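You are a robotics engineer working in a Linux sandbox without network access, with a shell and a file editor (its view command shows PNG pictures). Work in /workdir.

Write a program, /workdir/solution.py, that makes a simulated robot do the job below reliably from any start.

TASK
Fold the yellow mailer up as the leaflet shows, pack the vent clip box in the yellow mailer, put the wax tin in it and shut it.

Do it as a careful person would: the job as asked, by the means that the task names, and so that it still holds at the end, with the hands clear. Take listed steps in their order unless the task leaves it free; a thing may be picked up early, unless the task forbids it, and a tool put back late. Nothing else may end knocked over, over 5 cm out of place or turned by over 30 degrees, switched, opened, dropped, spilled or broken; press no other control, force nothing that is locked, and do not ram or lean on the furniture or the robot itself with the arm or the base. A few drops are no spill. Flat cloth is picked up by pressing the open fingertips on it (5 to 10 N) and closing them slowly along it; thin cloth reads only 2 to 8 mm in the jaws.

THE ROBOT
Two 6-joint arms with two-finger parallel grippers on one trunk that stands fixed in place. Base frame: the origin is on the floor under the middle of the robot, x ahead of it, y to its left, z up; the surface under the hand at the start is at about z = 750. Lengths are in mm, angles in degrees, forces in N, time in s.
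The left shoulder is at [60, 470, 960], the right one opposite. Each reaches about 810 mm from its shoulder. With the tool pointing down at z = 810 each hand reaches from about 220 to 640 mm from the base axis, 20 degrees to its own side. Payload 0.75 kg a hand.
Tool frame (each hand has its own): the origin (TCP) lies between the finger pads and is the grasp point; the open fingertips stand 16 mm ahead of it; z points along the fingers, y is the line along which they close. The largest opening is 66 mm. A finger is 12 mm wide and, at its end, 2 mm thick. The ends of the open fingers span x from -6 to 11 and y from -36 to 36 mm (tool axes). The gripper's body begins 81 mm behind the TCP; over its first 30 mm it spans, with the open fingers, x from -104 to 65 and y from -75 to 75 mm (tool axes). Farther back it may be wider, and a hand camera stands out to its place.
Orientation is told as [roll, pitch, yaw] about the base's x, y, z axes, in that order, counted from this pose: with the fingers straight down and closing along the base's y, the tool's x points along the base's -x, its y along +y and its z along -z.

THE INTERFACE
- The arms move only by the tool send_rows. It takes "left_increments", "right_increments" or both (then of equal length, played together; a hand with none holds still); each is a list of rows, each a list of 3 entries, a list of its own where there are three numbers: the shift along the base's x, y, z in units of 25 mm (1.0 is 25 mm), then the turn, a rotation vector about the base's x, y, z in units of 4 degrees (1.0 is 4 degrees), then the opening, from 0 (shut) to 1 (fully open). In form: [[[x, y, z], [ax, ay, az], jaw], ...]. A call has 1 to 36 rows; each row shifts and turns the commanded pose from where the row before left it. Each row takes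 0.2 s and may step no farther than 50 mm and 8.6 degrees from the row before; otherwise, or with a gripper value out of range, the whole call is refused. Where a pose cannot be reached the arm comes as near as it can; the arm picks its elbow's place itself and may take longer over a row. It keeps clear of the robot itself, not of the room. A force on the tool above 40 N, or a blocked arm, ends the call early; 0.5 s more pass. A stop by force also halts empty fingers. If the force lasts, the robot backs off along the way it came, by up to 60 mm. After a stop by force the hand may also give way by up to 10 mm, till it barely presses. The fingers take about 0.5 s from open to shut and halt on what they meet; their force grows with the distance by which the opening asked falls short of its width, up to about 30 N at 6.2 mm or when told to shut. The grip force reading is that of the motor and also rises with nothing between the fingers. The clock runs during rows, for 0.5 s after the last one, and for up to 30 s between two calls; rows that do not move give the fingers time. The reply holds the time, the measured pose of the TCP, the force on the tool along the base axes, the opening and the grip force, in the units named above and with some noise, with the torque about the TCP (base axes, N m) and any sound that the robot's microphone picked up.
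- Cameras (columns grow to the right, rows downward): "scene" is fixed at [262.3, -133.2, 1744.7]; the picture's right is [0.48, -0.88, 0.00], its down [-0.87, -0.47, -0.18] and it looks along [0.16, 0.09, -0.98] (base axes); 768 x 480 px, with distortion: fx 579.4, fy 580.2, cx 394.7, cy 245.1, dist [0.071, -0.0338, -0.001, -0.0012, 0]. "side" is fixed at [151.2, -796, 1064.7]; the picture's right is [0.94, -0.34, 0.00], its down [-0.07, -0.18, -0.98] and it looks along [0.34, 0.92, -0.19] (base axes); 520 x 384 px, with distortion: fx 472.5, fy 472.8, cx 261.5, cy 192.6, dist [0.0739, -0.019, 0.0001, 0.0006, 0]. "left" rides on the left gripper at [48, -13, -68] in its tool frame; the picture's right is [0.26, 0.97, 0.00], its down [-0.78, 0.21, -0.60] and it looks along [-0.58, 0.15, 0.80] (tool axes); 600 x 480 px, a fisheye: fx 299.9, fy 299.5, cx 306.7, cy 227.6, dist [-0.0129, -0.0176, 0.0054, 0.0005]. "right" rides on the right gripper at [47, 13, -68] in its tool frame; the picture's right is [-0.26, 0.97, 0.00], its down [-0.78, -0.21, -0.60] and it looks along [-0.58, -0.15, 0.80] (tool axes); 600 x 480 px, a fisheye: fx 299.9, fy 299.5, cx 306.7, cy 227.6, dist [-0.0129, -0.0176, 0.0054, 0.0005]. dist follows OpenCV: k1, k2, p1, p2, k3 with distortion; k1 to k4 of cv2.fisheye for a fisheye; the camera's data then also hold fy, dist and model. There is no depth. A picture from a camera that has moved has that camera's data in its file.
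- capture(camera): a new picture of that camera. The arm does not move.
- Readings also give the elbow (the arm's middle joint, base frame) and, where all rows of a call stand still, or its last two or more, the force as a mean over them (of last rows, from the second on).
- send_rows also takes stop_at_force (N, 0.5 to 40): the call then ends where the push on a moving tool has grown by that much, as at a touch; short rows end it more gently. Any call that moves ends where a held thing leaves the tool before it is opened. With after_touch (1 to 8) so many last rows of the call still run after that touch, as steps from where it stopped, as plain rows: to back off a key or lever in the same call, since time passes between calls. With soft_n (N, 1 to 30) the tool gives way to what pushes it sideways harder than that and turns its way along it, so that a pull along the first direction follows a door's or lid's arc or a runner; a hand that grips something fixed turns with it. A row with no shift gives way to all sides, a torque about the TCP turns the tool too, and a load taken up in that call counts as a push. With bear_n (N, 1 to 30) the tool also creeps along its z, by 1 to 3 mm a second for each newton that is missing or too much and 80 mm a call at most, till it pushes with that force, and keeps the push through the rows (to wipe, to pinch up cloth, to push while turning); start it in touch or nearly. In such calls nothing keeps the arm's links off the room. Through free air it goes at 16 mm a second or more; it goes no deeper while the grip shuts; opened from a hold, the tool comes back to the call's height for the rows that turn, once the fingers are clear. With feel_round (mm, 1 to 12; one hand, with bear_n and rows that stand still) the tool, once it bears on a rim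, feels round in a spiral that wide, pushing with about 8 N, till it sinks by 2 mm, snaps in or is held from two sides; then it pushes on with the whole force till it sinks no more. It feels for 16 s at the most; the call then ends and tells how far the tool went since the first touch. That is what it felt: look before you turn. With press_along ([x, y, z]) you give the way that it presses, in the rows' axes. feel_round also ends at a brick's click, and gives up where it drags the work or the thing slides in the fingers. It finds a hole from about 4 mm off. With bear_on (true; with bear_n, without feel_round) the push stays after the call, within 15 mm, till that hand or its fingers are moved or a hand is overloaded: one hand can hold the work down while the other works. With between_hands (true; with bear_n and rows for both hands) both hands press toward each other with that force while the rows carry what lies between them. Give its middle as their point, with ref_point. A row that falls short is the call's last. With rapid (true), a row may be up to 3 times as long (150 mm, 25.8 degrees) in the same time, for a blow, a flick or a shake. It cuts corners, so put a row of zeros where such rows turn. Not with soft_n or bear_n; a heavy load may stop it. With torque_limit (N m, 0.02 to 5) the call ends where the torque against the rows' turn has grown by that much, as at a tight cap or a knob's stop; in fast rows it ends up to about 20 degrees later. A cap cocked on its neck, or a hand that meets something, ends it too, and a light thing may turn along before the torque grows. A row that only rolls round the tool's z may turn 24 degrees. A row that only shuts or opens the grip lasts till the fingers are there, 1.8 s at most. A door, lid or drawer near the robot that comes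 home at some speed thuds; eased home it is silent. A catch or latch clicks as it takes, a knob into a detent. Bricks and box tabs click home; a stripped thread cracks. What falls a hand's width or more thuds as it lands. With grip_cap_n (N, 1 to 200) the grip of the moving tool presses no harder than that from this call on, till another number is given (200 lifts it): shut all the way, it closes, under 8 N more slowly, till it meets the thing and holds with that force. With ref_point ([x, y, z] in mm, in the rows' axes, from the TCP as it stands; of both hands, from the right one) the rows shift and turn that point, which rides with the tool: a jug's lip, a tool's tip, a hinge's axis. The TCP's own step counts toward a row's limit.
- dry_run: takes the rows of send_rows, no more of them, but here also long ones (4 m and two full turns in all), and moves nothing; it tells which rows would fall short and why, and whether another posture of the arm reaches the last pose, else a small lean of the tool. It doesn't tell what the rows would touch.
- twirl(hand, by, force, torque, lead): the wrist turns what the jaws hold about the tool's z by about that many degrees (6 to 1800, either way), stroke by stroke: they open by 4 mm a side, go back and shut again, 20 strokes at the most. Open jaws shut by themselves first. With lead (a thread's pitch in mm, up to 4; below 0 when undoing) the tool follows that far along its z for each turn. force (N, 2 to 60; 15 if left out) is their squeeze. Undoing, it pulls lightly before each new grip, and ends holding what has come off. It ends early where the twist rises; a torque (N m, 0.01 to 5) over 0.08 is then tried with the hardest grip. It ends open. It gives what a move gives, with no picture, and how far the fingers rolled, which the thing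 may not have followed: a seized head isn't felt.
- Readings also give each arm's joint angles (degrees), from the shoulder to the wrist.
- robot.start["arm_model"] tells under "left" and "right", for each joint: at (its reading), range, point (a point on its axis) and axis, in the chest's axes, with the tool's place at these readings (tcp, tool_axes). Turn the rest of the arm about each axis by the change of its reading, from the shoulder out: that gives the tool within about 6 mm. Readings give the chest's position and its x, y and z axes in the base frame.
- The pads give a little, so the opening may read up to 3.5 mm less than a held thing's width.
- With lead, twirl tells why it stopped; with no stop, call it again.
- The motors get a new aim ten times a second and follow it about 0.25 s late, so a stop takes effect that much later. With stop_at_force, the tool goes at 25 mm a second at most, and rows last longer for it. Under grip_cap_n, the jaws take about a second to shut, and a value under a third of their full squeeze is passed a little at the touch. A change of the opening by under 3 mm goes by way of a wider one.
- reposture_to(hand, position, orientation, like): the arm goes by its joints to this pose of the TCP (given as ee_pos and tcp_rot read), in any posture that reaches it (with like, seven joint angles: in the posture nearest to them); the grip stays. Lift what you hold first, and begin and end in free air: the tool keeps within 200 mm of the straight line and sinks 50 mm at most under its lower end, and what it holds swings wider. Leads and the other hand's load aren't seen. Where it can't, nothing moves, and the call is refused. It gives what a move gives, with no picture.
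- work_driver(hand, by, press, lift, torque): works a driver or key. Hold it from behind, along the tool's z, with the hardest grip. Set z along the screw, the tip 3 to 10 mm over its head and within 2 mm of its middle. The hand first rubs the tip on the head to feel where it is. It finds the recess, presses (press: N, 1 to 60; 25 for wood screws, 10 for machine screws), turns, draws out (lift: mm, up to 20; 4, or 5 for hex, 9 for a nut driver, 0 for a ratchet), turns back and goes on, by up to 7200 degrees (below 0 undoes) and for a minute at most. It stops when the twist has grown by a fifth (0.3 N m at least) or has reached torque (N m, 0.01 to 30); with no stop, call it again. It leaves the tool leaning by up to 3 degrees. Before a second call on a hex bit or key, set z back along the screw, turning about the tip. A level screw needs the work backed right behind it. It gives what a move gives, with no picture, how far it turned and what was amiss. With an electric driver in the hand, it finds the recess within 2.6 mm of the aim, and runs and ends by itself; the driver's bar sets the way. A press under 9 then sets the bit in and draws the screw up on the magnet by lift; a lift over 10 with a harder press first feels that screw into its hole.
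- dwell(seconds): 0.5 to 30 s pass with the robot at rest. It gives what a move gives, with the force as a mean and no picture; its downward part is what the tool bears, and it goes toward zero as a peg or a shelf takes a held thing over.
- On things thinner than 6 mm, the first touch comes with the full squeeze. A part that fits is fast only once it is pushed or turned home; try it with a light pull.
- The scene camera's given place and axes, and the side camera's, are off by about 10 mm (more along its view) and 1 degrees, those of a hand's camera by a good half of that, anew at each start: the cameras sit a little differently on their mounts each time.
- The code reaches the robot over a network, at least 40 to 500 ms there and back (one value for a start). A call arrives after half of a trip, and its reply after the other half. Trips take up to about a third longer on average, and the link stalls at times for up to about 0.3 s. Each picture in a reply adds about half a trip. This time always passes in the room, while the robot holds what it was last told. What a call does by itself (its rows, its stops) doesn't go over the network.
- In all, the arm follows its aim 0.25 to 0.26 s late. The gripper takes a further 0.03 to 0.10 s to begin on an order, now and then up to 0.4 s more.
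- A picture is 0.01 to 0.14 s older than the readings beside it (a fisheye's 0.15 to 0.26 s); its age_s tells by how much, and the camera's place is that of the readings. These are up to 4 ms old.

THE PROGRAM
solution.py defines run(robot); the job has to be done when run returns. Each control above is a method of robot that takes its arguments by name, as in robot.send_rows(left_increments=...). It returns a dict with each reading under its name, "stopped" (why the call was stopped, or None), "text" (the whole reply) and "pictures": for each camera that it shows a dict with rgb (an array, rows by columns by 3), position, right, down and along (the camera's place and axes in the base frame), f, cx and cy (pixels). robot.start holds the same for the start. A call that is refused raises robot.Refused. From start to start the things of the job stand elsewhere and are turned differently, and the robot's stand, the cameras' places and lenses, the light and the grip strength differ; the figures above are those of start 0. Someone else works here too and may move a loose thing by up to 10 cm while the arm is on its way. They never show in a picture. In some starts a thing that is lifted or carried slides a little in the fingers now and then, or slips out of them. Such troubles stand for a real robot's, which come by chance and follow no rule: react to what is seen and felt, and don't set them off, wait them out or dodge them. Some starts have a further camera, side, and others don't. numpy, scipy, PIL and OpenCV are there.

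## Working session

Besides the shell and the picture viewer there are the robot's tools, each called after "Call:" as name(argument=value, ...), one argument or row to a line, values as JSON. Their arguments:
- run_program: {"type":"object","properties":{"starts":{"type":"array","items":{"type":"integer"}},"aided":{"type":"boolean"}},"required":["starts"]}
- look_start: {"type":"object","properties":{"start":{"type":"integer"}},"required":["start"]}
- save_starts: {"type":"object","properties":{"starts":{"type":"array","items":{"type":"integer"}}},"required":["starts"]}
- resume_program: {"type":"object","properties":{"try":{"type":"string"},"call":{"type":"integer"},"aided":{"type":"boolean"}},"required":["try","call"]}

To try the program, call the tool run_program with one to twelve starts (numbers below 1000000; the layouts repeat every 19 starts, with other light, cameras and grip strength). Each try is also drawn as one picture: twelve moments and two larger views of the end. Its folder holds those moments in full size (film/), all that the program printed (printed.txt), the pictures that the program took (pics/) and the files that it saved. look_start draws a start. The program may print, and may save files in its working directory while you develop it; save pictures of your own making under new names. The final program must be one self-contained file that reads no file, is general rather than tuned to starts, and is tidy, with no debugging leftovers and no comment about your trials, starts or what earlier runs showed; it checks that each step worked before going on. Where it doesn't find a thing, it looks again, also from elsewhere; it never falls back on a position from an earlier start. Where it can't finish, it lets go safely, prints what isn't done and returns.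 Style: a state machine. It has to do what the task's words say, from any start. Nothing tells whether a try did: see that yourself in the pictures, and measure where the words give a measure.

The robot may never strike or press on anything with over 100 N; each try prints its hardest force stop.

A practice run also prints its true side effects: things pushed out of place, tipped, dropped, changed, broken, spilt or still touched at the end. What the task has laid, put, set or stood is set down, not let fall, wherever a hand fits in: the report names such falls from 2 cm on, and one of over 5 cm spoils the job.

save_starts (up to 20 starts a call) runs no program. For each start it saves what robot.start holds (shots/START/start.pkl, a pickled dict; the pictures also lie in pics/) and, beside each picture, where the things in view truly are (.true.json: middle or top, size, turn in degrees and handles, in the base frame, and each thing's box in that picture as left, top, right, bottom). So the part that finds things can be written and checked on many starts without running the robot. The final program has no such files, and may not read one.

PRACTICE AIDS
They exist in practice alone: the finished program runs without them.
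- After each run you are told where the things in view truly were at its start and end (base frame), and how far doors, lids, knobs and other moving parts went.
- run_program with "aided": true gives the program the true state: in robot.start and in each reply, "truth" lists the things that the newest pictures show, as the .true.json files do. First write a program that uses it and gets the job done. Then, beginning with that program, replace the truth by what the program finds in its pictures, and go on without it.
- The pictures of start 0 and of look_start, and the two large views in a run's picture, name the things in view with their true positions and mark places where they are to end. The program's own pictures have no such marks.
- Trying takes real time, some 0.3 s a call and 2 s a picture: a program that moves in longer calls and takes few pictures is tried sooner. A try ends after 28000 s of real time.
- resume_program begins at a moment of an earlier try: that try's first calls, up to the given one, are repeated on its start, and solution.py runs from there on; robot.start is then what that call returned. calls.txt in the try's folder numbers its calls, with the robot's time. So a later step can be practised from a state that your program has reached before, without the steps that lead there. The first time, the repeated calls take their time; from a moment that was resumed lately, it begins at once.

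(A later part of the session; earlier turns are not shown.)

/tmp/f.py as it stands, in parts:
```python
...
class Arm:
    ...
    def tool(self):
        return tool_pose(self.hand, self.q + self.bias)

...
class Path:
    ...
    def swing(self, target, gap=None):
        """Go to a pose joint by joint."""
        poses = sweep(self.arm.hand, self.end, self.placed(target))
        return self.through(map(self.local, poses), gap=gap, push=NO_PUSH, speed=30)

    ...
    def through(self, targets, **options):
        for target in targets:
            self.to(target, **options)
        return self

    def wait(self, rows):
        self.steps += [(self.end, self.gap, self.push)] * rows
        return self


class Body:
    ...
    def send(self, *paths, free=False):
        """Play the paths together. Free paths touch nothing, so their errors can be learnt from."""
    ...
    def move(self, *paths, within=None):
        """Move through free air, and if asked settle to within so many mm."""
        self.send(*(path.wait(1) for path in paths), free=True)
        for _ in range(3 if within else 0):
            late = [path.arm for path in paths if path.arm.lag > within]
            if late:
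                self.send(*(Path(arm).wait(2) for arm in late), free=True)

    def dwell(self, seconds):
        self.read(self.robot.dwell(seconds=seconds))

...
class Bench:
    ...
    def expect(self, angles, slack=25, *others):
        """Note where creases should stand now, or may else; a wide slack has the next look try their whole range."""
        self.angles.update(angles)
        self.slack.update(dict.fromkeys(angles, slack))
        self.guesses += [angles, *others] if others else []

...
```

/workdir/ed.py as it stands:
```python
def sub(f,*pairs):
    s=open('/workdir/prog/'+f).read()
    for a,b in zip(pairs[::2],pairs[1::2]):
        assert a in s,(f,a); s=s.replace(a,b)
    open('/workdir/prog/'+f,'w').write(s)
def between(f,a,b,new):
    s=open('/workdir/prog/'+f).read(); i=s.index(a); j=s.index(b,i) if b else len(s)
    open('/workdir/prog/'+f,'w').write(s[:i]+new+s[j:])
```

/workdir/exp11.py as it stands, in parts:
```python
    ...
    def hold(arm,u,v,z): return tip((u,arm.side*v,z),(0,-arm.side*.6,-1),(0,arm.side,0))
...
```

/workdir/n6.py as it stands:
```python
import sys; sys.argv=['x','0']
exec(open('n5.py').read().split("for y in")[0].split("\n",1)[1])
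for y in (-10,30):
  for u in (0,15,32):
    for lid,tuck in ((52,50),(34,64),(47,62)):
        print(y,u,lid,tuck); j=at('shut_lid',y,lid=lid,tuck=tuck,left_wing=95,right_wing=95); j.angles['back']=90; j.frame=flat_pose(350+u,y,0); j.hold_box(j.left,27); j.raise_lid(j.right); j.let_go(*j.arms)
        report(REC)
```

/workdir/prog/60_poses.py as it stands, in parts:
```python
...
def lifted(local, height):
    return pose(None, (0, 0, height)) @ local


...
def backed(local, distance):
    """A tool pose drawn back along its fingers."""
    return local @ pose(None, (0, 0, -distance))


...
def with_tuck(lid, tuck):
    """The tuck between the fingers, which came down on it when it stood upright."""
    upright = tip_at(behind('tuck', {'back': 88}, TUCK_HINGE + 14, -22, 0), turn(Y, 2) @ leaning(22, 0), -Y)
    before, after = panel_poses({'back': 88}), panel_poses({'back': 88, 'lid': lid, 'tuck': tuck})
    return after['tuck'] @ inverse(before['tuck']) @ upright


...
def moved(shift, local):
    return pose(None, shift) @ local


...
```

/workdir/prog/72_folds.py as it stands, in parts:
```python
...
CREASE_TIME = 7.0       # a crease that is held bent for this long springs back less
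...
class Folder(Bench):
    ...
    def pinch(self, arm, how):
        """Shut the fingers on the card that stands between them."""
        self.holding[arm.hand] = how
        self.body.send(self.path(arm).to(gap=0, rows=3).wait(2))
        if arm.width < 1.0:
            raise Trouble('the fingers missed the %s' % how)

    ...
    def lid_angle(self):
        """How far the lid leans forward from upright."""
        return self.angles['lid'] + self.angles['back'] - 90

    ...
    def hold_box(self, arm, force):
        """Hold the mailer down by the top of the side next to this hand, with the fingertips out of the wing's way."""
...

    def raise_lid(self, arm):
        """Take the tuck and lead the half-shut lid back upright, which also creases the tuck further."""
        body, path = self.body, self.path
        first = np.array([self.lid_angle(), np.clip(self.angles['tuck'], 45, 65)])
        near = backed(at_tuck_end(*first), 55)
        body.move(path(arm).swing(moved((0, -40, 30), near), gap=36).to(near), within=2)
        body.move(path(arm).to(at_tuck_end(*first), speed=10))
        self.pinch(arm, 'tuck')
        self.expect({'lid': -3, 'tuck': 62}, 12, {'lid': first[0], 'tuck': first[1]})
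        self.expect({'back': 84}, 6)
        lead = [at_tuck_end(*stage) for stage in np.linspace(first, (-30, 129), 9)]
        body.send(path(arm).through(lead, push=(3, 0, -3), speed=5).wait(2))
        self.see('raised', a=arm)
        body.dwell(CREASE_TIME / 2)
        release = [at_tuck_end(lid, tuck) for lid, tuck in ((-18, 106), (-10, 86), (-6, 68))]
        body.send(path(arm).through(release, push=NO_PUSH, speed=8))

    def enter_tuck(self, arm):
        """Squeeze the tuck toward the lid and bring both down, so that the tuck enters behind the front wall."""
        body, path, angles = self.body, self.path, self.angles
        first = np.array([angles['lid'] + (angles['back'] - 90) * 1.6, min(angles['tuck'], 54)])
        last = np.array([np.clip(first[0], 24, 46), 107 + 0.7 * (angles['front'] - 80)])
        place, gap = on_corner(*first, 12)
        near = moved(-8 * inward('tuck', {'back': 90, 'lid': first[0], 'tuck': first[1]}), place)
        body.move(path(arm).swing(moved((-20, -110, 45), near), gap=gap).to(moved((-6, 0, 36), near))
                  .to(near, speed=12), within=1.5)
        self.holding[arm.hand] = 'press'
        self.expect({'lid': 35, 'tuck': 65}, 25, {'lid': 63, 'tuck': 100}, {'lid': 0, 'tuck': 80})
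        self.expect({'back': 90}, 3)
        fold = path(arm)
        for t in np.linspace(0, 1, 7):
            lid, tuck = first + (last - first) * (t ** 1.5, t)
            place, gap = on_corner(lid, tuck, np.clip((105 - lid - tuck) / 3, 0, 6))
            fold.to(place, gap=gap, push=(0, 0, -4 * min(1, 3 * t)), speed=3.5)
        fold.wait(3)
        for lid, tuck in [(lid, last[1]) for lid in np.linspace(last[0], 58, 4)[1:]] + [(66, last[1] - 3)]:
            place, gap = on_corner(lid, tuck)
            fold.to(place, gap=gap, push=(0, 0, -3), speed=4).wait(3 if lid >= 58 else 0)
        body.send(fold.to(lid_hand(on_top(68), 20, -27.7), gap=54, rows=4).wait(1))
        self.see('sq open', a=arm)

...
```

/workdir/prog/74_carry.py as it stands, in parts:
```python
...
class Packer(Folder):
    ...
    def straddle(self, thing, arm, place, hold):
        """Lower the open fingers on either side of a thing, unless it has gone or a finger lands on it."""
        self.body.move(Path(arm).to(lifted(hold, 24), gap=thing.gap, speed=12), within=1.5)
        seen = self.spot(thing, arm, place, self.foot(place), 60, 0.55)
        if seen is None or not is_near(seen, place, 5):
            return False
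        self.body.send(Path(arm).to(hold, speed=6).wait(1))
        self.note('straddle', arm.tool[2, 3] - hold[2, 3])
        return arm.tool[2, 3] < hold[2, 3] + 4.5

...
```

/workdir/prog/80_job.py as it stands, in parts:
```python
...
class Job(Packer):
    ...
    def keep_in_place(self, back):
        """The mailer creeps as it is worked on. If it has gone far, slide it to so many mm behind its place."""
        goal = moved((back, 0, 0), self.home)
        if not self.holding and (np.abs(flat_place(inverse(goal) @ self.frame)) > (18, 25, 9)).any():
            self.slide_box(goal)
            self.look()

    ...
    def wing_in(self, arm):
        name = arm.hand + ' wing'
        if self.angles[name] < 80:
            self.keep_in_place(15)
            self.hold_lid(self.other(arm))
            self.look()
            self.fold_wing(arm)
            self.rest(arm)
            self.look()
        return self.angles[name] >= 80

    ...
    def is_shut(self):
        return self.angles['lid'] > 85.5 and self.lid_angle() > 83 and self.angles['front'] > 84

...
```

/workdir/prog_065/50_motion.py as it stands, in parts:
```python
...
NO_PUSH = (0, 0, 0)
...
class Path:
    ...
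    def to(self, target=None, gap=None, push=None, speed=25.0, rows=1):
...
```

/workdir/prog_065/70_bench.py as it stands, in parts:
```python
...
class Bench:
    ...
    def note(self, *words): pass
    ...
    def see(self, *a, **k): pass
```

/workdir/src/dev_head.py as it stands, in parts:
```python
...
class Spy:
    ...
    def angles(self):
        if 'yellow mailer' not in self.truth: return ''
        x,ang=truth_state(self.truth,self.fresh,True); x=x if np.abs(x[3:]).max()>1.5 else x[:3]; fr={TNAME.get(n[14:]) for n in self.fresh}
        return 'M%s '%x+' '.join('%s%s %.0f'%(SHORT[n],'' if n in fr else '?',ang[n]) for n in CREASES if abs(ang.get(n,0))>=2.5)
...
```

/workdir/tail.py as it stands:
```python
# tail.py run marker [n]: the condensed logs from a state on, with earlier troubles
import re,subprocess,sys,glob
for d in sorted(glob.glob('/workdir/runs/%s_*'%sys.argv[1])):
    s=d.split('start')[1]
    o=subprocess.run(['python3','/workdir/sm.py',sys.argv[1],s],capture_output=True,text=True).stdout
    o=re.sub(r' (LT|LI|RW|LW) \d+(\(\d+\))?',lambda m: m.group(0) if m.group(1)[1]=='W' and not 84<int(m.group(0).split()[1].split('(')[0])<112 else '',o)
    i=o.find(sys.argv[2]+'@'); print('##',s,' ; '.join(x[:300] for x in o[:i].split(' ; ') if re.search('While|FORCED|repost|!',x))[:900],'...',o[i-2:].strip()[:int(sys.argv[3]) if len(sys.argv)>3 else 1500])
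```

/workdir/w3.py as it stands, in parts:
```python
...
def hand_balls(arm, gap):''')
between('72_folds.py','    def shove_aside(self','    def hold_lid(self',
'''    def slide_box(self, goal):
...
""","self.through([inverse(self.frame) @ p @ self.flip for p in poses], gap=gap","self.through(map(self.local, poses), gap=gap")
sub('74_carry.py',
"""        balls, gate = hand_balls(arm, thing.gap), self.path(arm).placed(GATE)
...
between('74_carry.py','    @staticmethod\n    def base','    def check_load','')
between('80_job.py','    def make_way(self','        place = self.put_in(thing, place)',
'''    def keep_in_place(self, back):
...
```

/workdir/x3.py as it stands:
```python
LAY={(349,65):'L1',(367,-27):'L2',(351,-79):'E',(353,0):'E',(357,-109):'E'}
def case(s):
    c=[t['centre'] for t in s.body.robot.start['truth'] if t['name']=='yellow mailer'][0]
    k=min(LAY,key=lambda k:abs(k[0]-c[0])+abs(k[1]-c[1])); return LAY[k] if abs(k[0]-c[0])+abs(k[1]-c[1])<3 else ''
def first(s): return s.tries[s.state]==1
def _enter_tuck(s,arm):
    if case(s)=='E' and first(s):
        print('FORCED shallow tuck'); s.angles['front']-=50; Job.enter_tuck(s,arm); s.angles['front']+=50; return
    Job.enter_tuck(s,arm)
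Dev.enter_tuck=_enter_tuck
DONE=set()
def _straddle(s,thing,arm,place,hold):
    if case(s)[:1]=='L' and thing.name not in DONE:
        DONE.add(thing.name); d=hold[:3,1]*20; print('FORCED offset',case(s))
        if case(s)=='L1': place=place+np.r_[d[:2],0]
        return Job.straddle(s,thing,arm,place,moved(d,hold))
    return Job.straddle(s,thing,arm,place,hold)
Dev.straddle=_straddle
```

```bash
cd /workdir; cp prog_065/60_poses.py prog/; cat > /tmp/e.py <<'EOF'
from ed import *
between('72_folds.py','    def raise_lid(self, arm):','    def enter_tuck(self, arm):','''    def raise_lid(self, arm):
        """Take the tuck and lead the half-shut lid back upright, creasing the tuck further on the way."""
        body, path, lid = self.body, self.path, self.lid_angle() + 2
        grip = with_tuck(lid, 80 - lid)
        near = lifted(backed(grip, 55), -8)
        body.move(path(arm).swing(moved((0, -100, 0), backed(with_tuck(20, 15), 90)), gap=56)
                  .to(moved((0, -60, 20), near)).to(near), within=2)
        body.move(path(arm).to(lifted(grip, -4), speed=10))
        self.pinch(arm, 'tuck')
        self.expect({'lid': -3, 'tuck': 68}, 12, {'lid': lid, 'tuck': 55})
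        self.expect({'back': 84}, 6)
        lead = [with_tuck(*stage) for stage in (*np.linspace((lid, 80 - lid), (-14, 98), 7), (-16, 118))]
        body.send(path(arm).through(lead, push=(2, 0, -4), speed=5).wait(2))
        self.see('raised', a=arm)
        body.dwell(CREASE_TIME)
        release = [with_tuck(*stage) for stage in ((-10, 100), (-6, 84), (-4, 70))]
        body.send(path(arm).through(release, push=NO_PUSH, speed=8))

''')
sub('74_carry.py',"self.note('straddle', arm.tool[2, 3] - hold[2, 3])","self.note('straddle', round(arm.tool[2, 3] - hold[2, 3]))")
EOF
PYTHONPATH=. python3 /tmp/e.py; sed -i 's/for u in (0,15,32)/for u in (-3,30)/' n6.py; python3 n6.py | grep -v hold_box | cut -c1-200
```

```text
-10 -3 52 50
  shut_lid/raise_lid r: rail-stand -20@32/34; f+b-stand -6@32/34; f+-stand 1@32/34   
  shut_lid/raise_lid r: rail-stand -20@0/7; f+b-stand -5@0/7   
  shut_lid/pinch r: rail-stand 5@0/5   
  shut_lid/raise_lid r: rail-stand 5@0/33   
  shut_lid/let_go r: f--tuck 5@6/14   
-10 -3 34 64
  shut_lid/raise_lid r: rail-stand -1@32/34   
  shut_lid/raise_lid r: rail-stand -0@0/7   
  shut_lid/let_go r: f--tuck 5@6/14   
-10 -3 47 62
  shut_lid/raise_lid r: rail-stand -14@32/34; f+b-stand -0@32/34   
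  shut_lid/raise_lid r: rail-stand -14@0/7; f+b-stand 0@0/7; f+-tuck 5@4/7   
  shut_lid/let_go r: f--tuck 5@6/14   
-10 30 52 50
  shut_lid/raise_lid r: rail-stand -9@30/33   
  shut_lid/raise_lid r: rail-stand -3@0/7   
  shut_lid/let_go r: f--tuck 5@6/14   
-10 30 34 64
  shut_lid/let_go r: f--tuck 5@6/14   
-10 30 47 62
  shut_lid/raise_lid r: rail-stand -3@30/33   
  shut_lid/raise_lid r: rail-stand 2@0/7; f+-tuck 5@4/7   
  shut_lid/let_go r: f--tuck 5@6/14   
30 -3 52 50
  shut_lid/raise_lid r: rail-stand -15@32/35; f+b-stand -0@32/35; f+-stand 1@32/35   
  shut_lid/raise_lid r: rail-stand -20@0/7; f+b-stand -5@0/7   
  shut_lid/pinch r: rail-stand 5@0/5   
  shut_lid/raise_lid r: rail-stand 5@0/33   
  shut_lid/let_go r: f--tuck 5@6/14   
30 -3 34 64
  shut_lid/raise_lid r: rail-stand 5@32/35   
  shut_lid/raise_lid r: rail-stand -0@0/7   
  shut_lid/let_go r: f--tuck 5@6/14   
30 -3 47 62
  shut_lid/raise_lid r: rail-stand -9@32/35; f+b-stand 5@32/35   
  shut_lid/raise_lid r: rail-stand -14@0/7; f+b-stand 0@0/7; f+-tuck 5@4/7   
  shut_lid/let_go r: f--tuck 5@6/14   
30 30 52 50
  shut_lid/raise_lid r: rail-stand -12@32/34   
  shut_lid/raise_lid r: rail-stand -3@0/7   
  shut_lid/let_go r: f--tuck 5@6/13   
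30 30 34 64
  shut_lid/let_go r: f--tuck 5@6/13   
30 30 47 62
  shut_lid/raise_lid r: rail-stand -7@32/34   
  shut_lid/raise_lid r: rail-stand 2@0/7; f+-tuck 5@4/7   
  shut_lid/let_go r: f--tuck 5@6/13   
```

```bash
cd /workdir; cat > /tmp/e.py <<'EOF'
from ed import *
sub('72_folds.py','80 - lid','66 - lid','lifted(backed(grip, 55), -8)','lifted(backed(grip, 50), -2)','90)), gap=56)','90)), gap=64)','lifted(grip, -4)','lifted(grip, -2)','(-14, 98), 7), (-16, 118))]','(0, 76), 6), (-12, 98), (-16, 118))]')
sub('80_job.py','''        self.keep_in_place(15)
        self.hold_box(self.left, 27)''','''        self.keep_in_place(35)      # the hand comes from the robot's side, and needs room before the stand
        self.hold_box(self.left, 27)''')
EOF
PYTHONPATH=. python3 /tmp/e.py; sed -i 's/for u in (-3,30)/for u in (17,50)/' n6.py; python3 n6.py | grep -v "hold_box.*wing" | cut -c1-200
```

```text
-10 17 52 50
  shut_lid/raise_lid r: f+-tuck 1@4/6   
  shut_lid/let_go r: f--tuck 5@6/14   
-10 17 34 64
  shut_lid/raise_lid r: f+-tuck 3@4/7   
  shut_lid/let_go r: f--tuck 5@6/14   
-10 17 47 62
  shut_lid/raise_lid r: f+-tuck -5@4/7   
  shut_lid/let_go r: f--tuck 5@6/14   
-10 50 52 50
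  shut_lid/raise_lid r: f+-tuck -0@4/7   
  shut_lid/let_go r: f--tuck 5@6/14   
-10 50 34 64
  shut_lid/raise_lid r: f+-tuck 3@4/7   
  shut_lid/let_go r: f--tuck 5@6/14   
-10 50 47 62
  shut_lid/raise_lid r: f+-tuck -5@4/7   
  shut_lid/let_go r: f--tuck 5@6/14   
30 17 52 50
  shut_lid/raise_lid r: f+-tuck -0@4/7   
  shut_lid/let_go r: f--tuck 5@6/13   
30 17 34 64
  shut_lid/raise_lid r: f+-tuck 4@4/6   
  shut_lid/let_go r: f--tuck 5@6/13   
30 17 47 62
  shut_lid/raise_lid r: f+-tuck -5@4/7   
  shut_lid/let_go r: f--tuck 5@6/13   
30 50 52 50
  shut_lid/raise_lid r: f+-tuck -0@4/7   
  shut_lid/let_go r: f--tuck 5@6/14   
30 50 34 64
  shut_lid/raise_lid r: f+-tuck 3@4/7   
  shut_lid/let_go r: f--tuck 5@6/14   
30 50 47 62
  shut_lid/raise_lid r: f+-tuck -5@4/7   
  shut_lid/let_go r: f--tuck 5@6/14   
```

```bash
cd /workdir; cat > /tmp/e.py <<'EOF'
from ed import *
sub('72_folds.py','''        grip = with_tuck(lid, 66 - lid)
        near = lifted(backed(grip, 50), -2)
''','''        grip = lifted(with_tuck(lid, 66 - lid), -10)
        near = backed(grip, 48)
''','lifted(grip, -2)','grip','np.linspace((lid, 66 - lid), (0, 76), 6)','np.linspace((lid, 66 - lid), (0, 76), 6)[1:]')
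EOF
PYTHONPATH=. python3 /tmp/e.py; python3 n6.py | grep -v "hold_box.*wing\|let_go" | cut -c1-200; sed -i "s/'L1',(367,-27):'L2'/'C1',(367,-27):'E'/" x3.py; sed -i "s/^    Job.enter_tuck(s,arm)$/    Job.enter_tuck(s,arm)\n    if case(s)=='C1' and first(s): raise Trouble('FORCED after enter')/" x3.py;  python3 b2.py -p -x x3.py; python3 final.py /tmp/f.py
```

```text
-10 17 52 50
  shut_lid/raise_lid r: f+-tuck 5@28/30   
-10 17 34 64
-10 17 47 62
  shut_lid/raise_lid r: f+-tuck 3@4/6   
-10 50 52 50
-10 50 34 64
-10 50 47 62
  shut_lid/raise_lid r: f+-tuck 3@4/6   
30 17 52 50
30 17 34 64
30 17 47 62
  shut_lid/raise_lid r: f+-tuck 3@4/6   
30 50 52 50
  shut_lid/raise_lid r: f+-tuck 5@28/30   
30 50 34 64
30 50 47 62
  shut_lid/raise_lid r: f+-tuck 3@4/6   
dupes []
2289 lines
```

Call:
run_program(
  starts=[115,116,122,125],
  aided=true,
)

```text
start 115: the program ran to its end; ended at 1004 s after 435 calls; force stops 0; side effects: none; picture: runs/068_start115/film.png
truly, at the start (base frame, mm): yellow mailer middle [353.0, 0.0, 751.0], turned -69.0 degrees; vent clip box middle [478.0, 285.0, 758.0], turned -34.0 degrees; yellow mailer inside top [357.0, 1.0, 753.0], turned -69.0 degrees; wax tin middle [531.0, -134.0, 758.0], turned -68.0 degrees; yellow mailer right front ear middle [322.0, -130.0, 751.0], turned to -0.0 degrees (shut 90.0, open 0.0); yellow mailer right outer wall middle [396.0, -115.0, 751.0], turned to -0.0 degrees (shut 90.0, open 0.0); yellow mailer right wall top middle [408.0, -146.0, 751.0], turned to -0.0 degrees (shut 90.0, open 0.0); yellow mailer front wall middle [282.0, -27.0, 751.0], turned to 0.0 degrees (shut 90.0, open 0.0); yellow mailer right inner wall middle [419.0, -176.0, 751.0], turned to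 -0.0 degrees (shut 90.0, open 0.0); yellow mailer right back ear middle [461.0, -77.0, 751.0], turned to 0.0 degrees (shut 90.0, open 0.0); yellow mailer back wall middle [424.0, 26.0, 751.0], turned to -0.0 degrees (shut 90.0, open 0.0); yellow mailer left front ear middle [245.0, 76.0, 751.0], turned to -0.0 degrees (shut 90.0, open 0.0); yellow mailer right lid wing middle [530.0, -44.0, 751.0], turned to 0.0 degrees (shut 90.0, open 0.0); yellow mailer left back ear middle [384.0, 129.0, 751.0], turned to 0.0 degrees (shut 90.0, open 0.0); yellow mailer left inner wall middle [287.0, 175.0, 751.0], turned to -0.0 degrees (shut 90.0, open 0.0); yellow mailer left wall top middle [298.0, 146.0, 751.0], turned to -0.0 degrees (shut 90.0, open 0.0)
truly, at the end (base frame, mm): yellow mailer middle [365.0, 1.0, 752.0], turned -90.0 degrees; vent clip box middle [368.0, 39.0, 762.0], turned -1.0 degrees; yellow mailer inside top [369.0, 1.0, 753.0], turned -90.0 degrees; wax tin middle [368.0, -28.0, 761.0], turned -78.0 degrees; pivot cap middle [315.0, 415.0, 756.0], turned -90.0 degrees; green cloth middle [308.0, -466.0, 769.0]; spoiler middle [315.0, 500.0, 758.0], turned -90.0 degrees; yellow mailer left wall top middle [365.0, 91.0, 810.0], turned to 95.0 degrees (shut 90.0, open 0.0); pivot cap middle [380.0, 515.0, 756.0], turned -90.0 degrees; yellow mailer right wall top middle [365.0, -89.0, 811.0], turned to 80.5 degrees (shut 90.0, open 0.0); pink cloth middle [461.0, -488.0, 764.0]; yellow mailer left front ear middle [338.0, 91.0, 780.0], turned to 89.4 degrees (shut 90.0, open 0.0); yellow mailer left outer wall middle [365.0, 94.0, 781.0], turned to 89.5 degrees (shut 90.0, open 0.0); yellow mailer right front ear middle [338.0, -89.0, 780.0], turned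 to 89.4 degrees (shut 90.0, open 0.0); yellow mailer right outer wall middle [365.0, -93.0, 781.0], turned to 89.6 degrees (shut 90.0, open 0.0); orange cloth middle [497.0, 440.0, 757.0]
truly, parts that move: yellow mailer right front ear turns from 90 (shut) to 0 (open) degrees: -0 at the start, -14.9 to 147.5 on the way, 89.4 at the end; yellow mailer right outer wall turns from 90 (shut) to 0 (open) degrees: -0 at the start, -0 to 90.6 on the way, 89.6 at the end; yellow mailer right wall top turns from 90 (shut) to 0 (open) degrees: -0 at the start, -1 to 85.7 on the way, 80.5 at the end; yellow mailer front wall turns from 90 (shut) to 0 (open) degrees: 0 at the start, 0 to 143.6 on the way, 89.6 at the end; yellow mailer right inner wall turns from 90 (shut) to 0 (open) degrees: -0 at the start, -0 to 108.6 on the way, 98.7 at the end; yellow mailer right back ear turns from 90 (shut) to 0 (open) degrees: 0 at the start, -5.8 to 140.9 on the way, 89.4 at the end; yellow mailer back wall turns from 90 (shut) to 0 (open) degrees: -0 at the start, -0 to 138.6 on the way, 83.6 at the end; yellow mailer left front ear turns from 90 (shut) to 0 (open) degrees: -0 at the start, -14.9 to 149.9 on the way, 89.4 at the end

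start 116: the program ran to its end; ended at 1005 s after 447 calls; force stops 0; side effects: none; picture: runs/068_start116/film.png
truly, at the start (base frame, mm): yellow mailer middle [349.0, 65.0, 751.0], turned -106.0 degrees; vent clip box middle [538.0, 235.0, 758.0], turned 8.0 degrees; yellow mailer inside top [353.0, 64.0, 753.0], turned -106.0 degrees; wax tin middle [555.0, -213.0, 758.0], turned -40.0 degrees; yellow mailer left outer wall middle [382.0, 183.0, 751.0], turned to -0.0 degrees (shut 90.0, open 0.0); yellow mailer left wall top middle [391.0, 215.0, 751.0], turned to -0.0 degrees (shut 90.0, open 0.0); yellow mailer left inner wall middle [400.0, 245.0, 751.0], turned to -0.0 degrees (shut 90.0, open 0.0); yellow mailer left front ear middle [307.0, 191.0, 751.0], turned to -0.0 degrees (shut 90.0, open 0.0); yellow mailer left back ear middle [451.0, 150.0, 751.0], turned to 0.0 degrees (shut 90.0, open 0.0); yellow mailer front wall middle [276.0, 85.0, 751.0], turned to 0.0 degrees (shut 90.0, open 0.0); yellow mailer back wall middle [422.0, 44.0, 751.0], turned to -0.0 degrees (shut 90.0, open 0.0); yellow mailer left lid wing middle [521.0, 123.0, 751.0], turned to 0.0 degrees (shut 90.0, open 0.0); yellow mailer lid middle [494.0, 24.0, 751.0], turned to -0.0 degrees (shut 90.0, open 0.0); green cloth middle [308.0, -416.0, 769.0]; pink cloth middle [461.0, -438.0, 764.0]; yellow mailer right front ear middle [247.0, -21.0, 751.0], turned to -0.0 degrees (shut 90.0, open 0.0)
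truly, at the end (base frame, mm): yellow mailer middle [372.0, 31.0, 751.0], turned -87.0 degrees; vent clip box middle [374.0, 70.0, 761.0], turned 3.0 degrees; yellow mailer inside top [376.0, 32.0, 753.0], turned -87.0 degrees; wax tin middle [377.0, 6.0, 761.0], turned -50.0 degrees; green cloth middle [308.0, -416.0, 769.0]; pivot cap middle [315.0, 465.0, 756.0], turned -90.0 degrees; yellow mailer left wall top middle [367.0, 121.0, 810.0], turned to 93.4 degrees (shut 90.0, open 0.0); pink cloth middle [461.0, -438.0, 764.0]; yellow mailer left front ear middle [341.0, 120.0, 779.0], turned to 89.4 degrees (shut 90.0, open 0.0); yellow mailer left outer wall middle [367.0, 125.0, 781.0], turned to 89.5 degrees (shut 90.0, open 0.0); yellow mailer left inner wall middle [367.0, 118.0, 781.0], turned to 85.9 degrees (shut 90.0, open 0.0); yellow mailer left lid wing middle [376.0, 112.0, 787.0], turned to 95.8 degrees (shut 90.0, open 0.0); spoiler middle [315.0, 550.0, 758.0], turned -90.0 degrees; yellow mailer left back ear middle [396.0, 123.0, 781.0], turned to 89.3 degrees (shut 90.0, open 0.0); yellow mailer right wall top middle [377.0, -59.0, 811.0], turned to 78.5 degrees (shut 90.0, open 0.0); pivot cap middle [380.0, 565.0, 756.0], turned -90.0 degrees
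truly, parts that move: yellow mailer left outer wall turns from 90 (shut) to 0 (open) degrees: -0 at the start, -0.1 to 90.6 on the way, 89.5 at the end; yellow mailer left wall top turns from 90 (shut) to 0 (open) degrees: -0 at the start, -0.8 to 93.9 on the way, 93.4 at the end; yellow mailer left inner wall turns from 90 (shut) to 0 (open) degrees: -0 at the start, -0 to 102.9 on the way, 85.9 at the end; yellow mailer left front ear turns from 90 (shut) to 0 (open) degrees: -0 at the start, -12.6 to 152.8 on the way, 89.4 at the end; yellow mailer left back ear turns from 90 (shut) to 0 (open) degrees: 0 at the start, -5.2 to 142.8 on the way, 89.3 at the end; yellow mailer front wall turns from 90 (shut) to 0 (open) degrees: 0 at the start, 0 to 142.5 on the way, 91.3 at the end; yellow mailer back wall turns from 90 (shut) to 0 (open) degrees: -0 at the start, -0 to 138.2 on the way, 82.3 at the end; yellow mailer left lid wing turns from 90 (shut) to 0 (open) degrees: 0 at the start, 0 to 167 on the way, 95.8 at the end

start 122: the program ran to its end; ended at 1080 s after 433 calls; force stops 0; side effects: none; picture: runs/068_start122/film.png
truly, at the start (base frame, mm): yellow mailer middle [357.0, -109.0, 751.0], turned -96.0 degrees; vent clip box middle [462.0, 168.0, 758.0], turned -141.0 degrees; yellow mailer inside top [361.0, -109.0, 753.0], turned -96.0 degrees; wax tin middle [591.0, -323.0, 758.0], turned -115.0 degrees; yellow mailer left inner wall middle [378.0, 78.0, 751.0], turned to -0.0 degrees (shut 90.0, open 0.0); yellow mailer left wall top middle [375.0, 46.0, 751.0], turned to -0.0 degrees (shut 90.0, open 0.0); yellow mailer left outer wall middle [371.0, 13.0, 751.0], turned to -0.0 degrees (shut 90.0, open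 0.0); yellow mailer left front ear middle [295.0, 9.0, 751.0], turned to -0.0 degrees (shut 90.0, open 0.0); yellow mailer left back ear middle [443.0, -8.0, 751.0], turned to 0.0 degrees (shut 90.0, open 0.0); yellow mailer right inner wall middle [336.0, -296.0, 751.0], turned to -0.0 degrees (shut 90.0, open 0.0); yellow mailer right wall top middle [340.0, -264.0, 751.0], turned to -0.0 degrees (shut 90.0, open 0.0); yellow mailer front wall middle [282.0, -101.0, 751.0], turned to 0.0 degrees (shut 90.0, open 0.0); yellow mailer right back ear middle [419.0, -227.0, 751.0], turned to 0.0 degrees (shut 90.0, open 0.0); yellow mailer left lid wing middle [518.0, -23.0, 751.0], turned to 0.0 degrees (shut 90.0, open 0.0); yellow mailer right outer wall middle [343.0, -231.0, 751.0], turned to -0.0 degrees (shut 90.0, open 0.0); yellow mailer right lid wing middle [495.0, -228.0, 751.0], turned to 0.0 degrees (shut 90.0, open 0.0)
truly, at the end (base frame, mm): yellow mailer middle [365.0, -13.0, 752.0], turned -91.0 degrees; vent clip box middle [372.0, 27.0, 762.0], turned 177.0 degrees; yellow mailer inside top [369.0, -13.0, 753.0], turned -91.0 degrees; wax tin middle [368.0, -41.0, 761.0], turned -113.0 degrees; pivot cap middle [315.0, 315.0, 756.0], turned -90.0 degrees; spoiler middle [315.0, 400.0, 758.0], turned -90.0 degrees; pivot cap middle [380.0, 415.0, 756.0], turned -90.0 degrees; yellow mailer right wall top middle [364.0, -103.0, 811.0], turned to 77.7 degrees (shut 90.0, open 0.0); orange cloth middle [497.0, 340.0, 757.0]; green cloth middle [308.0, -566.0, 769.0]; yellow mailer left wall top middle [366.0, 77.0, 810.0], turned to 95.0 degrees (shut 90.0, open 0.0); yellow mailer right front ear middle [337.0, -103.0, 780.0], turned to 89.4 degrees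 (shut 90.0, open 0.0); yellow mailer right outer wall middle [364.0, -106.0, 781.0], turned to 89.6 degrees (shut 90.0, open 0.0); yellow mailer right inner wall middle [364.0, -99.0, 783.0], turned to 101.5 degrees (shut 90.0, open 0.0); yellow mailer right lid wing middle [369.0, -93.0, 787.0], turned to 96.4 degrees (shut 90.0, open 0.0); yellow mailer right back ear middle [391.0, -103.0, 780.0], turned to 89.4 degrees (shut 90.0, open 0.0)
truly, parts that move: yellow mailer left inner wall turns from 90 (shut) to 0 (open) degrees: -0 at the start, -0 to 102.1 on the way, 84.3 at the end; yellow mailer left wall top turns from 90 (shut) to 0 (open) degrees: -0 at the start, -1.4 to 97.6 on the way, 95 at the end; yellow mailer left outer wall turns from 90 (shut) to 0 (open) degrees: -0 at the start, -0 to 90.5 on the way, 89.5 at the end; yellow mailer left front ear turns from 90 (shut) to 0 (open) degrees: -0 at the start, -16.5 to 148.4 on the way, 89.4 at the end; yellow mailer left back ear turns from 90 (shut) to 0 (open) degrees: 0 at the start, -6.4 to 146.5 on the way, 89.4 at the end; yellow mailer right inner wall turns from 90 (shut) to 0 (open) degrees: -0 at the start, -0 to 108.7 on the way, 101.5 at the end; yellow mailer right wall top turns from 90 (shut) to 0 (open) degrees: -0 at the start, -0.9 to 83.4 on the way, 77.7 at the end; yellow mailer front wall turns from 90 (shut) to 0 (open) degrees: 0 at the start, 0 to 144 on the way, 89.2 at the end

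start 125: the program ran to its end; ended at 1138 s after 536 calls; force stops 0; side effects: none; picture: runs/068_start125/film.png
truly, at the start (base frame, mm): yellow mailer middle [351.0, -79.0, 751.0], turned -87.0 degrees; vent clip box middle [490.0, 162.0, 758.0], turned -86.0 degrees; yellow mailer inside top [355.0, -79.0, 753.0], turned -87.0 degrees; wax tin middle [498.0, -309.0, 758.0], turned -136.0 degrees; yellow mailer right outer wall middle [358.0, -202.0, 751.0], turned to -0.0 degrees (shut 90.0, open 0.0); yellow mailer right wall top middle [360.0, -235.0, 751.0], turned to -0.0 degrees (shut 90.0, open 0.0); yellow mailer right inner wall middle [362.0, -266.0, 751.0], turned to -0.0 degrees (shut 90.0, open 0.0); yellow mailer left inner wall middle [341.0, 109.0, 751.0], turned to -0.0 degrees (shut 90.0, open 0.0); yellow mailer left wall top middle [343.0, 77.0, 751.0], turned to -0.0 degrees (shut 90.0, open 0.0); yellow mailer right back ear middle [432.0, -185.0, 751.0], turned to 0.0 degrees (shut 90.0, open 0.0); yellow mailer right front ear middle [283.0, -193.0, 751.0], turned to -0.0 degrees (shut 90.0, open 0.0); yellow mailer left outer wall middle [345.0, 44.0, 751.0], turned to -0.0 degrees (shut 90.0, open 0.0); yellow mailer left front ear middle [271.0, 27.0, 751.0], turned to -0.0 degrees (shut 90.0, open 0.0); yellow mailer left back ear middle [420.0, 35.0, 751.0], turned to 0.0 degrees (shut 90.0, open 0.0); yellow mailer right lid wing middle [507.0, -174.0, 751.0], turned to 0.0 degrees (shut 90.0, open 0.0); yellow mailer back wall middle [428.0, -75.0, 751.0], turned to -0.0 degrees (shut 90.0, open 0.0)
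truly, at the end (base frame, mm): yellow mailer middle [371.0, -2.0, 751.0], turned -88.0 degrees; vent clip box middle [374.0, 22.0, 761.0], turned -2.0 degrees; yellow mailer inside top [375.0, -2.0, 753.0], turned -88.0 degrees; wax tin middle [379.0, -29.0, 761.0], turned -146.0 degrees; pivot cap middle [315.0, 315.0, 756.0], turned -90.0 degrees; spoiler middle [315.0, 400.0, 758.0], turned -90.0 degrees; pivot cap middle [380.0, 415.0, 756.0], turned -90.0 degrees; yellow mailer right wall top middle [374.0, -92.0, 811.0], turned to 77.1 degrees (shut 90.0, open 0.0); orange cloth middle [497.0, 341.0, 757.0]; yellow mailer left wall top middle [368.0, 88.0, 810.0], turned to 94.4 degrees (shut 90.0, open 0.0); yellow mailer right front ear middle [344.0, -93.0, 781.0], turned to 89.4 degrees (shut 90.0, open 0.0); green cloth middle [308.0, -566.0, 769.0]; yellow mailer right outer wall middle [374.0, -95.0, 781.0], turned to 89.6 degrees (shut 90.0, open 0.0); yellow mailer right inner wall middle [374.0, -88.0, 783.0], turned to 102.0 degrees (shut 90.0, open 0.0); yellow mailer right lid wing middle [379.0, -81.0, 788.0], turned to 96.5 degrees (shut 90.0, open 0.0); yellow mailer left front ear middle [339.0, 87.0, 781.0], turned to 89.3 degrees (shut 90.0, open 0.0)
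truly, parts that move: yellow mailer right outer wall turns from 90 (shut) to 0 (open) degrees: -0 at the start, -0 to 90.5 on the way, 89.6 at the end; yellow mailer right wall top turns from 90 (shut) to 0 (open) degrees: -0 at the start, -0.8 to 82.1 on the way, 77.1 at the end; yellow mailer right inner wall turns from 90 (shut) to 0 (open) degrees: -0 at the start, -0 to 108.2 on the way, 102 at the end; yellow mailer left inner wall turns from 90 (shut) to 0 (open) degrees: -0 at the start, -0 to 104.3 on the way, 84.9 at the end; yellow mailer left wall top turns from 90 (shut) to 0 (open) degrees: -0 at the start, -1.3 to 94.4 on the way, 94.4 at the end; yellow mailer right back ear turns from 90 (shut) to 0 (open) degrees: 0 at the start, -5.3 to 144 on the way, 89.3 at the end; yellow mailer right front ear turns from 90 (shut) to 0 (open) degrees: -0 at the start, -13.3 to 150.9 on the way, 89.4 at the end; yellow mailer left outer wall turns from 90 (shut) to 0 (open) degrees: -0 at the start, -0.1 to 90.6 on the way, 89.5 at the end
```

```bash
cd /workdir; python3 tail.py 068 shl 1900
```

```text
## 115  ... 24shl@368 <squeezed> <slid> |[17 0 -0] <hold> FORCED shallow tuck <sq open> F 82 LID 71 TUCK 70 While shutting the lid: the lid does not go home. ; 25shl@388 |[17 -0 -0] F 83 LID 47 TUCK 44 ; 26rel@395 <hold> F26 |[17 -0 -0] F 84 LID 47 <raised> TUCK 108 |[17 -0 -0] F 84 B 84 LID 8 TUCK 62 ; 27shl@415 <hold> <sq open> LID 74 TUCK 92 <squared> F 90 B? 91 LID 92 |[18 1 0] F 90 LID 90 TUCK 89 ; 28.retire@434 The mailer is folded, packed and shut. end t1004
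## 116  ... 23shl@337 <squeezed> <slid> |[17 0 -0] e[2 1 -0] <hold> <sq open> LID 65 TUCK 98 While shutting the lid: FORCED after enter. ; 24shl@356 |[16 -0 -0] LID 35 TUCK 63 ; 25rel@363 <squeezed> <slid> |[38 1 0] e[2 1 -0] <hold> F25 M[-2 -1 -0] |[37 1 0] e[2 0 0] LID 34 <raised> LID 2 TUCK 105 |[38 1 0] B 82 LID 13 TUCK 58 ; 26shl@396 <squeezed> <slid> |[15 -1 0] B 80 <hold> <sq open> LID 79 TUCK 85 <squared> F 91 B? 82 LID 101 TUCK 77 |[21 -1 1] e[3 1 0] F 84 LID 95 TUCK 88 ; 27shl@429 <hold> F25 M[-2 -1 -0] F 91 LID 101 TUCK 78 <squared> F 91 B? 83 LID 100 TUCK 78 |[24 2 3] F 91 LID 94 TUCK 90 ; 28.retire@446 The mailer is folded, packed and shut. end t1005
## 122  ... 25shl@365 <squeezed> <slid> |[16 -1 0] <hold> FORCED shallow tuck <sq open> F 82 LID 73 TUCK 67 While shutting the lid: the lid does not go home. ; 26shl@385 |[17 -1 -0] F 84 LID 47 TUCK 53 ; 27rel@392 <hold> F26 TUCK 47 |[16 -3 0] F 84 LID 47 TUCK 52(47) <raised> TUCK 111 |[17 -2 0] F 84 B 85 LID 7 TUCK 64 ; 28shl@413 <hold> <sq open> LID 74 TUCK 91 <squared> F 89 B? 91 LID 92 RT 78 |[17 -0 -0] F 89 LID 92 TUCK 89 RT 82(78) ; 29.retire@432 The mailer is folded, packed and shut. end t1080
## 125  ... 25shl@396 <squeezed> <slid> |[16 0 1] <hold> FORCED shallow tuck <sq open> F 82 LID 71 TUCK 68 While shutting the lid: the lid does not go home. ; 26shl@419 |[16 -1 0] F 84 LID 45 TUCK 53 ; 27rel@426 <squeezed> <slid> |[36 1 0] e[2 0 0] F 83 <hold> |[35 0 -0] F 83 LID 45 TUCK 53(47) <raised> TUCK 110 RT 77 |[36 -1 0] F 82 B 83 LID 11 TUCK 62 RT 82(77) ; 28shl@460 <squeezed> RT 77 <slid> RT 77 |[17 1 -0] F 83 B 82 RT 82(77) <hold> RT 77 <sq open> LID 78 TUCK 65 RT 77 While shutting the lid: the lid does not go home. ; 29shl@485 |[18 -0 -0] F 83 LID 49 TUCK 66 RT 82(77) ; 30rel@492 <hold> F26 TUCK 54 RT 77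 <hold> TUCK 54 RT 77 |[17 -1 -0] F 84 LID 48 TUCK 62(54) RT 82(77) <raised> TUCK 111 RT 77 |[20 1 1] e[2 0 0] F 84 B 86 LID 8 TUCK 63 RT 82(77) ; 31shl@517 <hold> RT 77 <sq open> LID 71 TUCK 93 LW 116 RT 77 While shutting the lid: the lid does not go home. ; 32shl@528 |[20 2 1] F 84 LID 91 TUCK 85 RT 82(77) ; 33.retire@535 The mailer is folded, packed and shut. end t1138
```

```bash
cd /workdir; cat > /tmp/e.py <<'EOF'
from ed import *
sub('80_job.py',"self.angles['front'] > 84","self.angles['front'] > 86")
sub('80_job.py','''        self.keep_in_place(35)      # the hand comes from the robot's side, and needs room before the stand
''','''        self.keep_in_place(26)
''')
sub('72_folds.py','(-12, 98), (-16, 118))]','(-14, 100), (-20, 121))]','((-10, 100), (-6, 84), (-4, 70))','((-12, 102), (-6, 84), (-4, 70))')
EOF
PYTHONPATH=. python3 /tmp/e.py; sed -i 's/for u in (17,50)/for u in (8,)/' n6.py; python3 n6.py | grep -v "hold_box.*wing\|let_go" | cut -c1-200; python3 final.py; cat final.py; sed -n 1,40p solution.py
```

```text
-10 8 52 50
  shut_lid/raise_lid r: f+-tuck 5@28/30   
-10 8 34 64
-10 8 47 62
  shut_lid/raise_lid r: f+-tuck 3@4/6   
30 8 52 50
  shut_lid/raise_lid r: f+-tuck 5@30/32   
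30 8 34 64
30 8 47 62
  shut_lid/raise_lid r: f+-tuck 3@4/6   
dupes []
2289 lines
# builds the tidy solution.py from prog/
import glob,re,ast,sys
src=open('head.txt').read()+''.join(open(f).read() for f in sorted(glob.glob('prog/[0-9]*.py')))
src=re.sub(r'\n    def note\(self, \*words\): pass\n.*?def see\(self, \*a, \*\*k\): pass\n','',src,flags=re.S)
src=src.replace('    def enter(self): pass\n\n','')
src=re.sub(r'^ +self\.(see|note|seen|spotted|enter)\(.*\)\n','',src,flags=re.M)
src=re.sub(r'^ +self\.score = score\n','',src,flags=re.M)
src=src.replace("        return place\n\n    def find(self, thing)","        return place\n\n    def find(self, thing)")
src=re.sub(r"        place = (thing\.find\(picture, arm\.camera.*\))\n        return place\n",r"        return \1\n",src)
ast.parse(src)
assert not re.search(r'\.(see|note|seen|spotted|enter)\(',src)
for n,l in enumerate(src.split('\n'),1):
    if len(l)>120 or l!=l.rstrip(): print('line',n,l)
# unused names
tree=ast.parse(src); defs=[n.name for n in ast.walk(tree) if isinstance(n,(ast.FunctionDef,ast.ClassDef))]
defs+=[t.id for n in tree.body if isinstance(n,ast.Assign) for tt in n.targets for t in ast.walk(tt) if isinstance(t,ast.Name)]
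defs+=[(a.asname or a.name) for n in tree.body if isinstance(n,(ast.Import,ast.ImportFrom)) for a in n.names]
for d in set(defs):
    if len(re.findall(r'\b%s\b'%d,src))<2: print('unused',d)
import collections
print('dupes',[k for k,v in collections.Counter(n.name for n in tree.body if isinstance(n,(ast.FunctionDef,ast.ClassDef))).items() if v>1])
open(sys.argv[1] if len(sys.argv)>1 else 'solution.py','w').write(src); print(src.count('\n'),'lines')
"""Fold a flat mailer up, pack the vent clip box and the wax tin in it, and shut it.

The program first measures its arms and cameras against the flat blank. From then on it follows the mailer as a
set of hinged panels, fitted to the pictures after every step. Job, at the end of the file, is the state machine.
Lengths are in mm, angles in degrees and forces in N.
"""
import copy
import math
import re
from collections import Counter

import cv2
import numpy as np
from scipy.optimize import least_squares
from scipy.spatial import ConvexHull
from scipy.spatial.transform import Rotation as Rot

HANDS = ('left', 'right')
SIDE = {'left': 1.0, 'right': -1.0}
X, Y, Z = np.eye(3)
DOWN = np.diag([-1.0, 1.0, -1.0])
TIP = 16.0      # how far the fingertips stand ahead of the TCP


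# ---------------------------------------------------------------- geometry and cameras

def unit(v):
    v = np.asarray(v, float)
    return v / np.linalg.norm(v)


def turn(axis, degrees):
    """Rotation matrix about a unit axis."""
    return cv2.Rodrigues(np.asarray(axis, float) * math.radians(degrees))[0]


def from_rotvec(degrees):
    return cv2.Rodrigues(np.radians(np.asarray(degrees, float)))[0]
```

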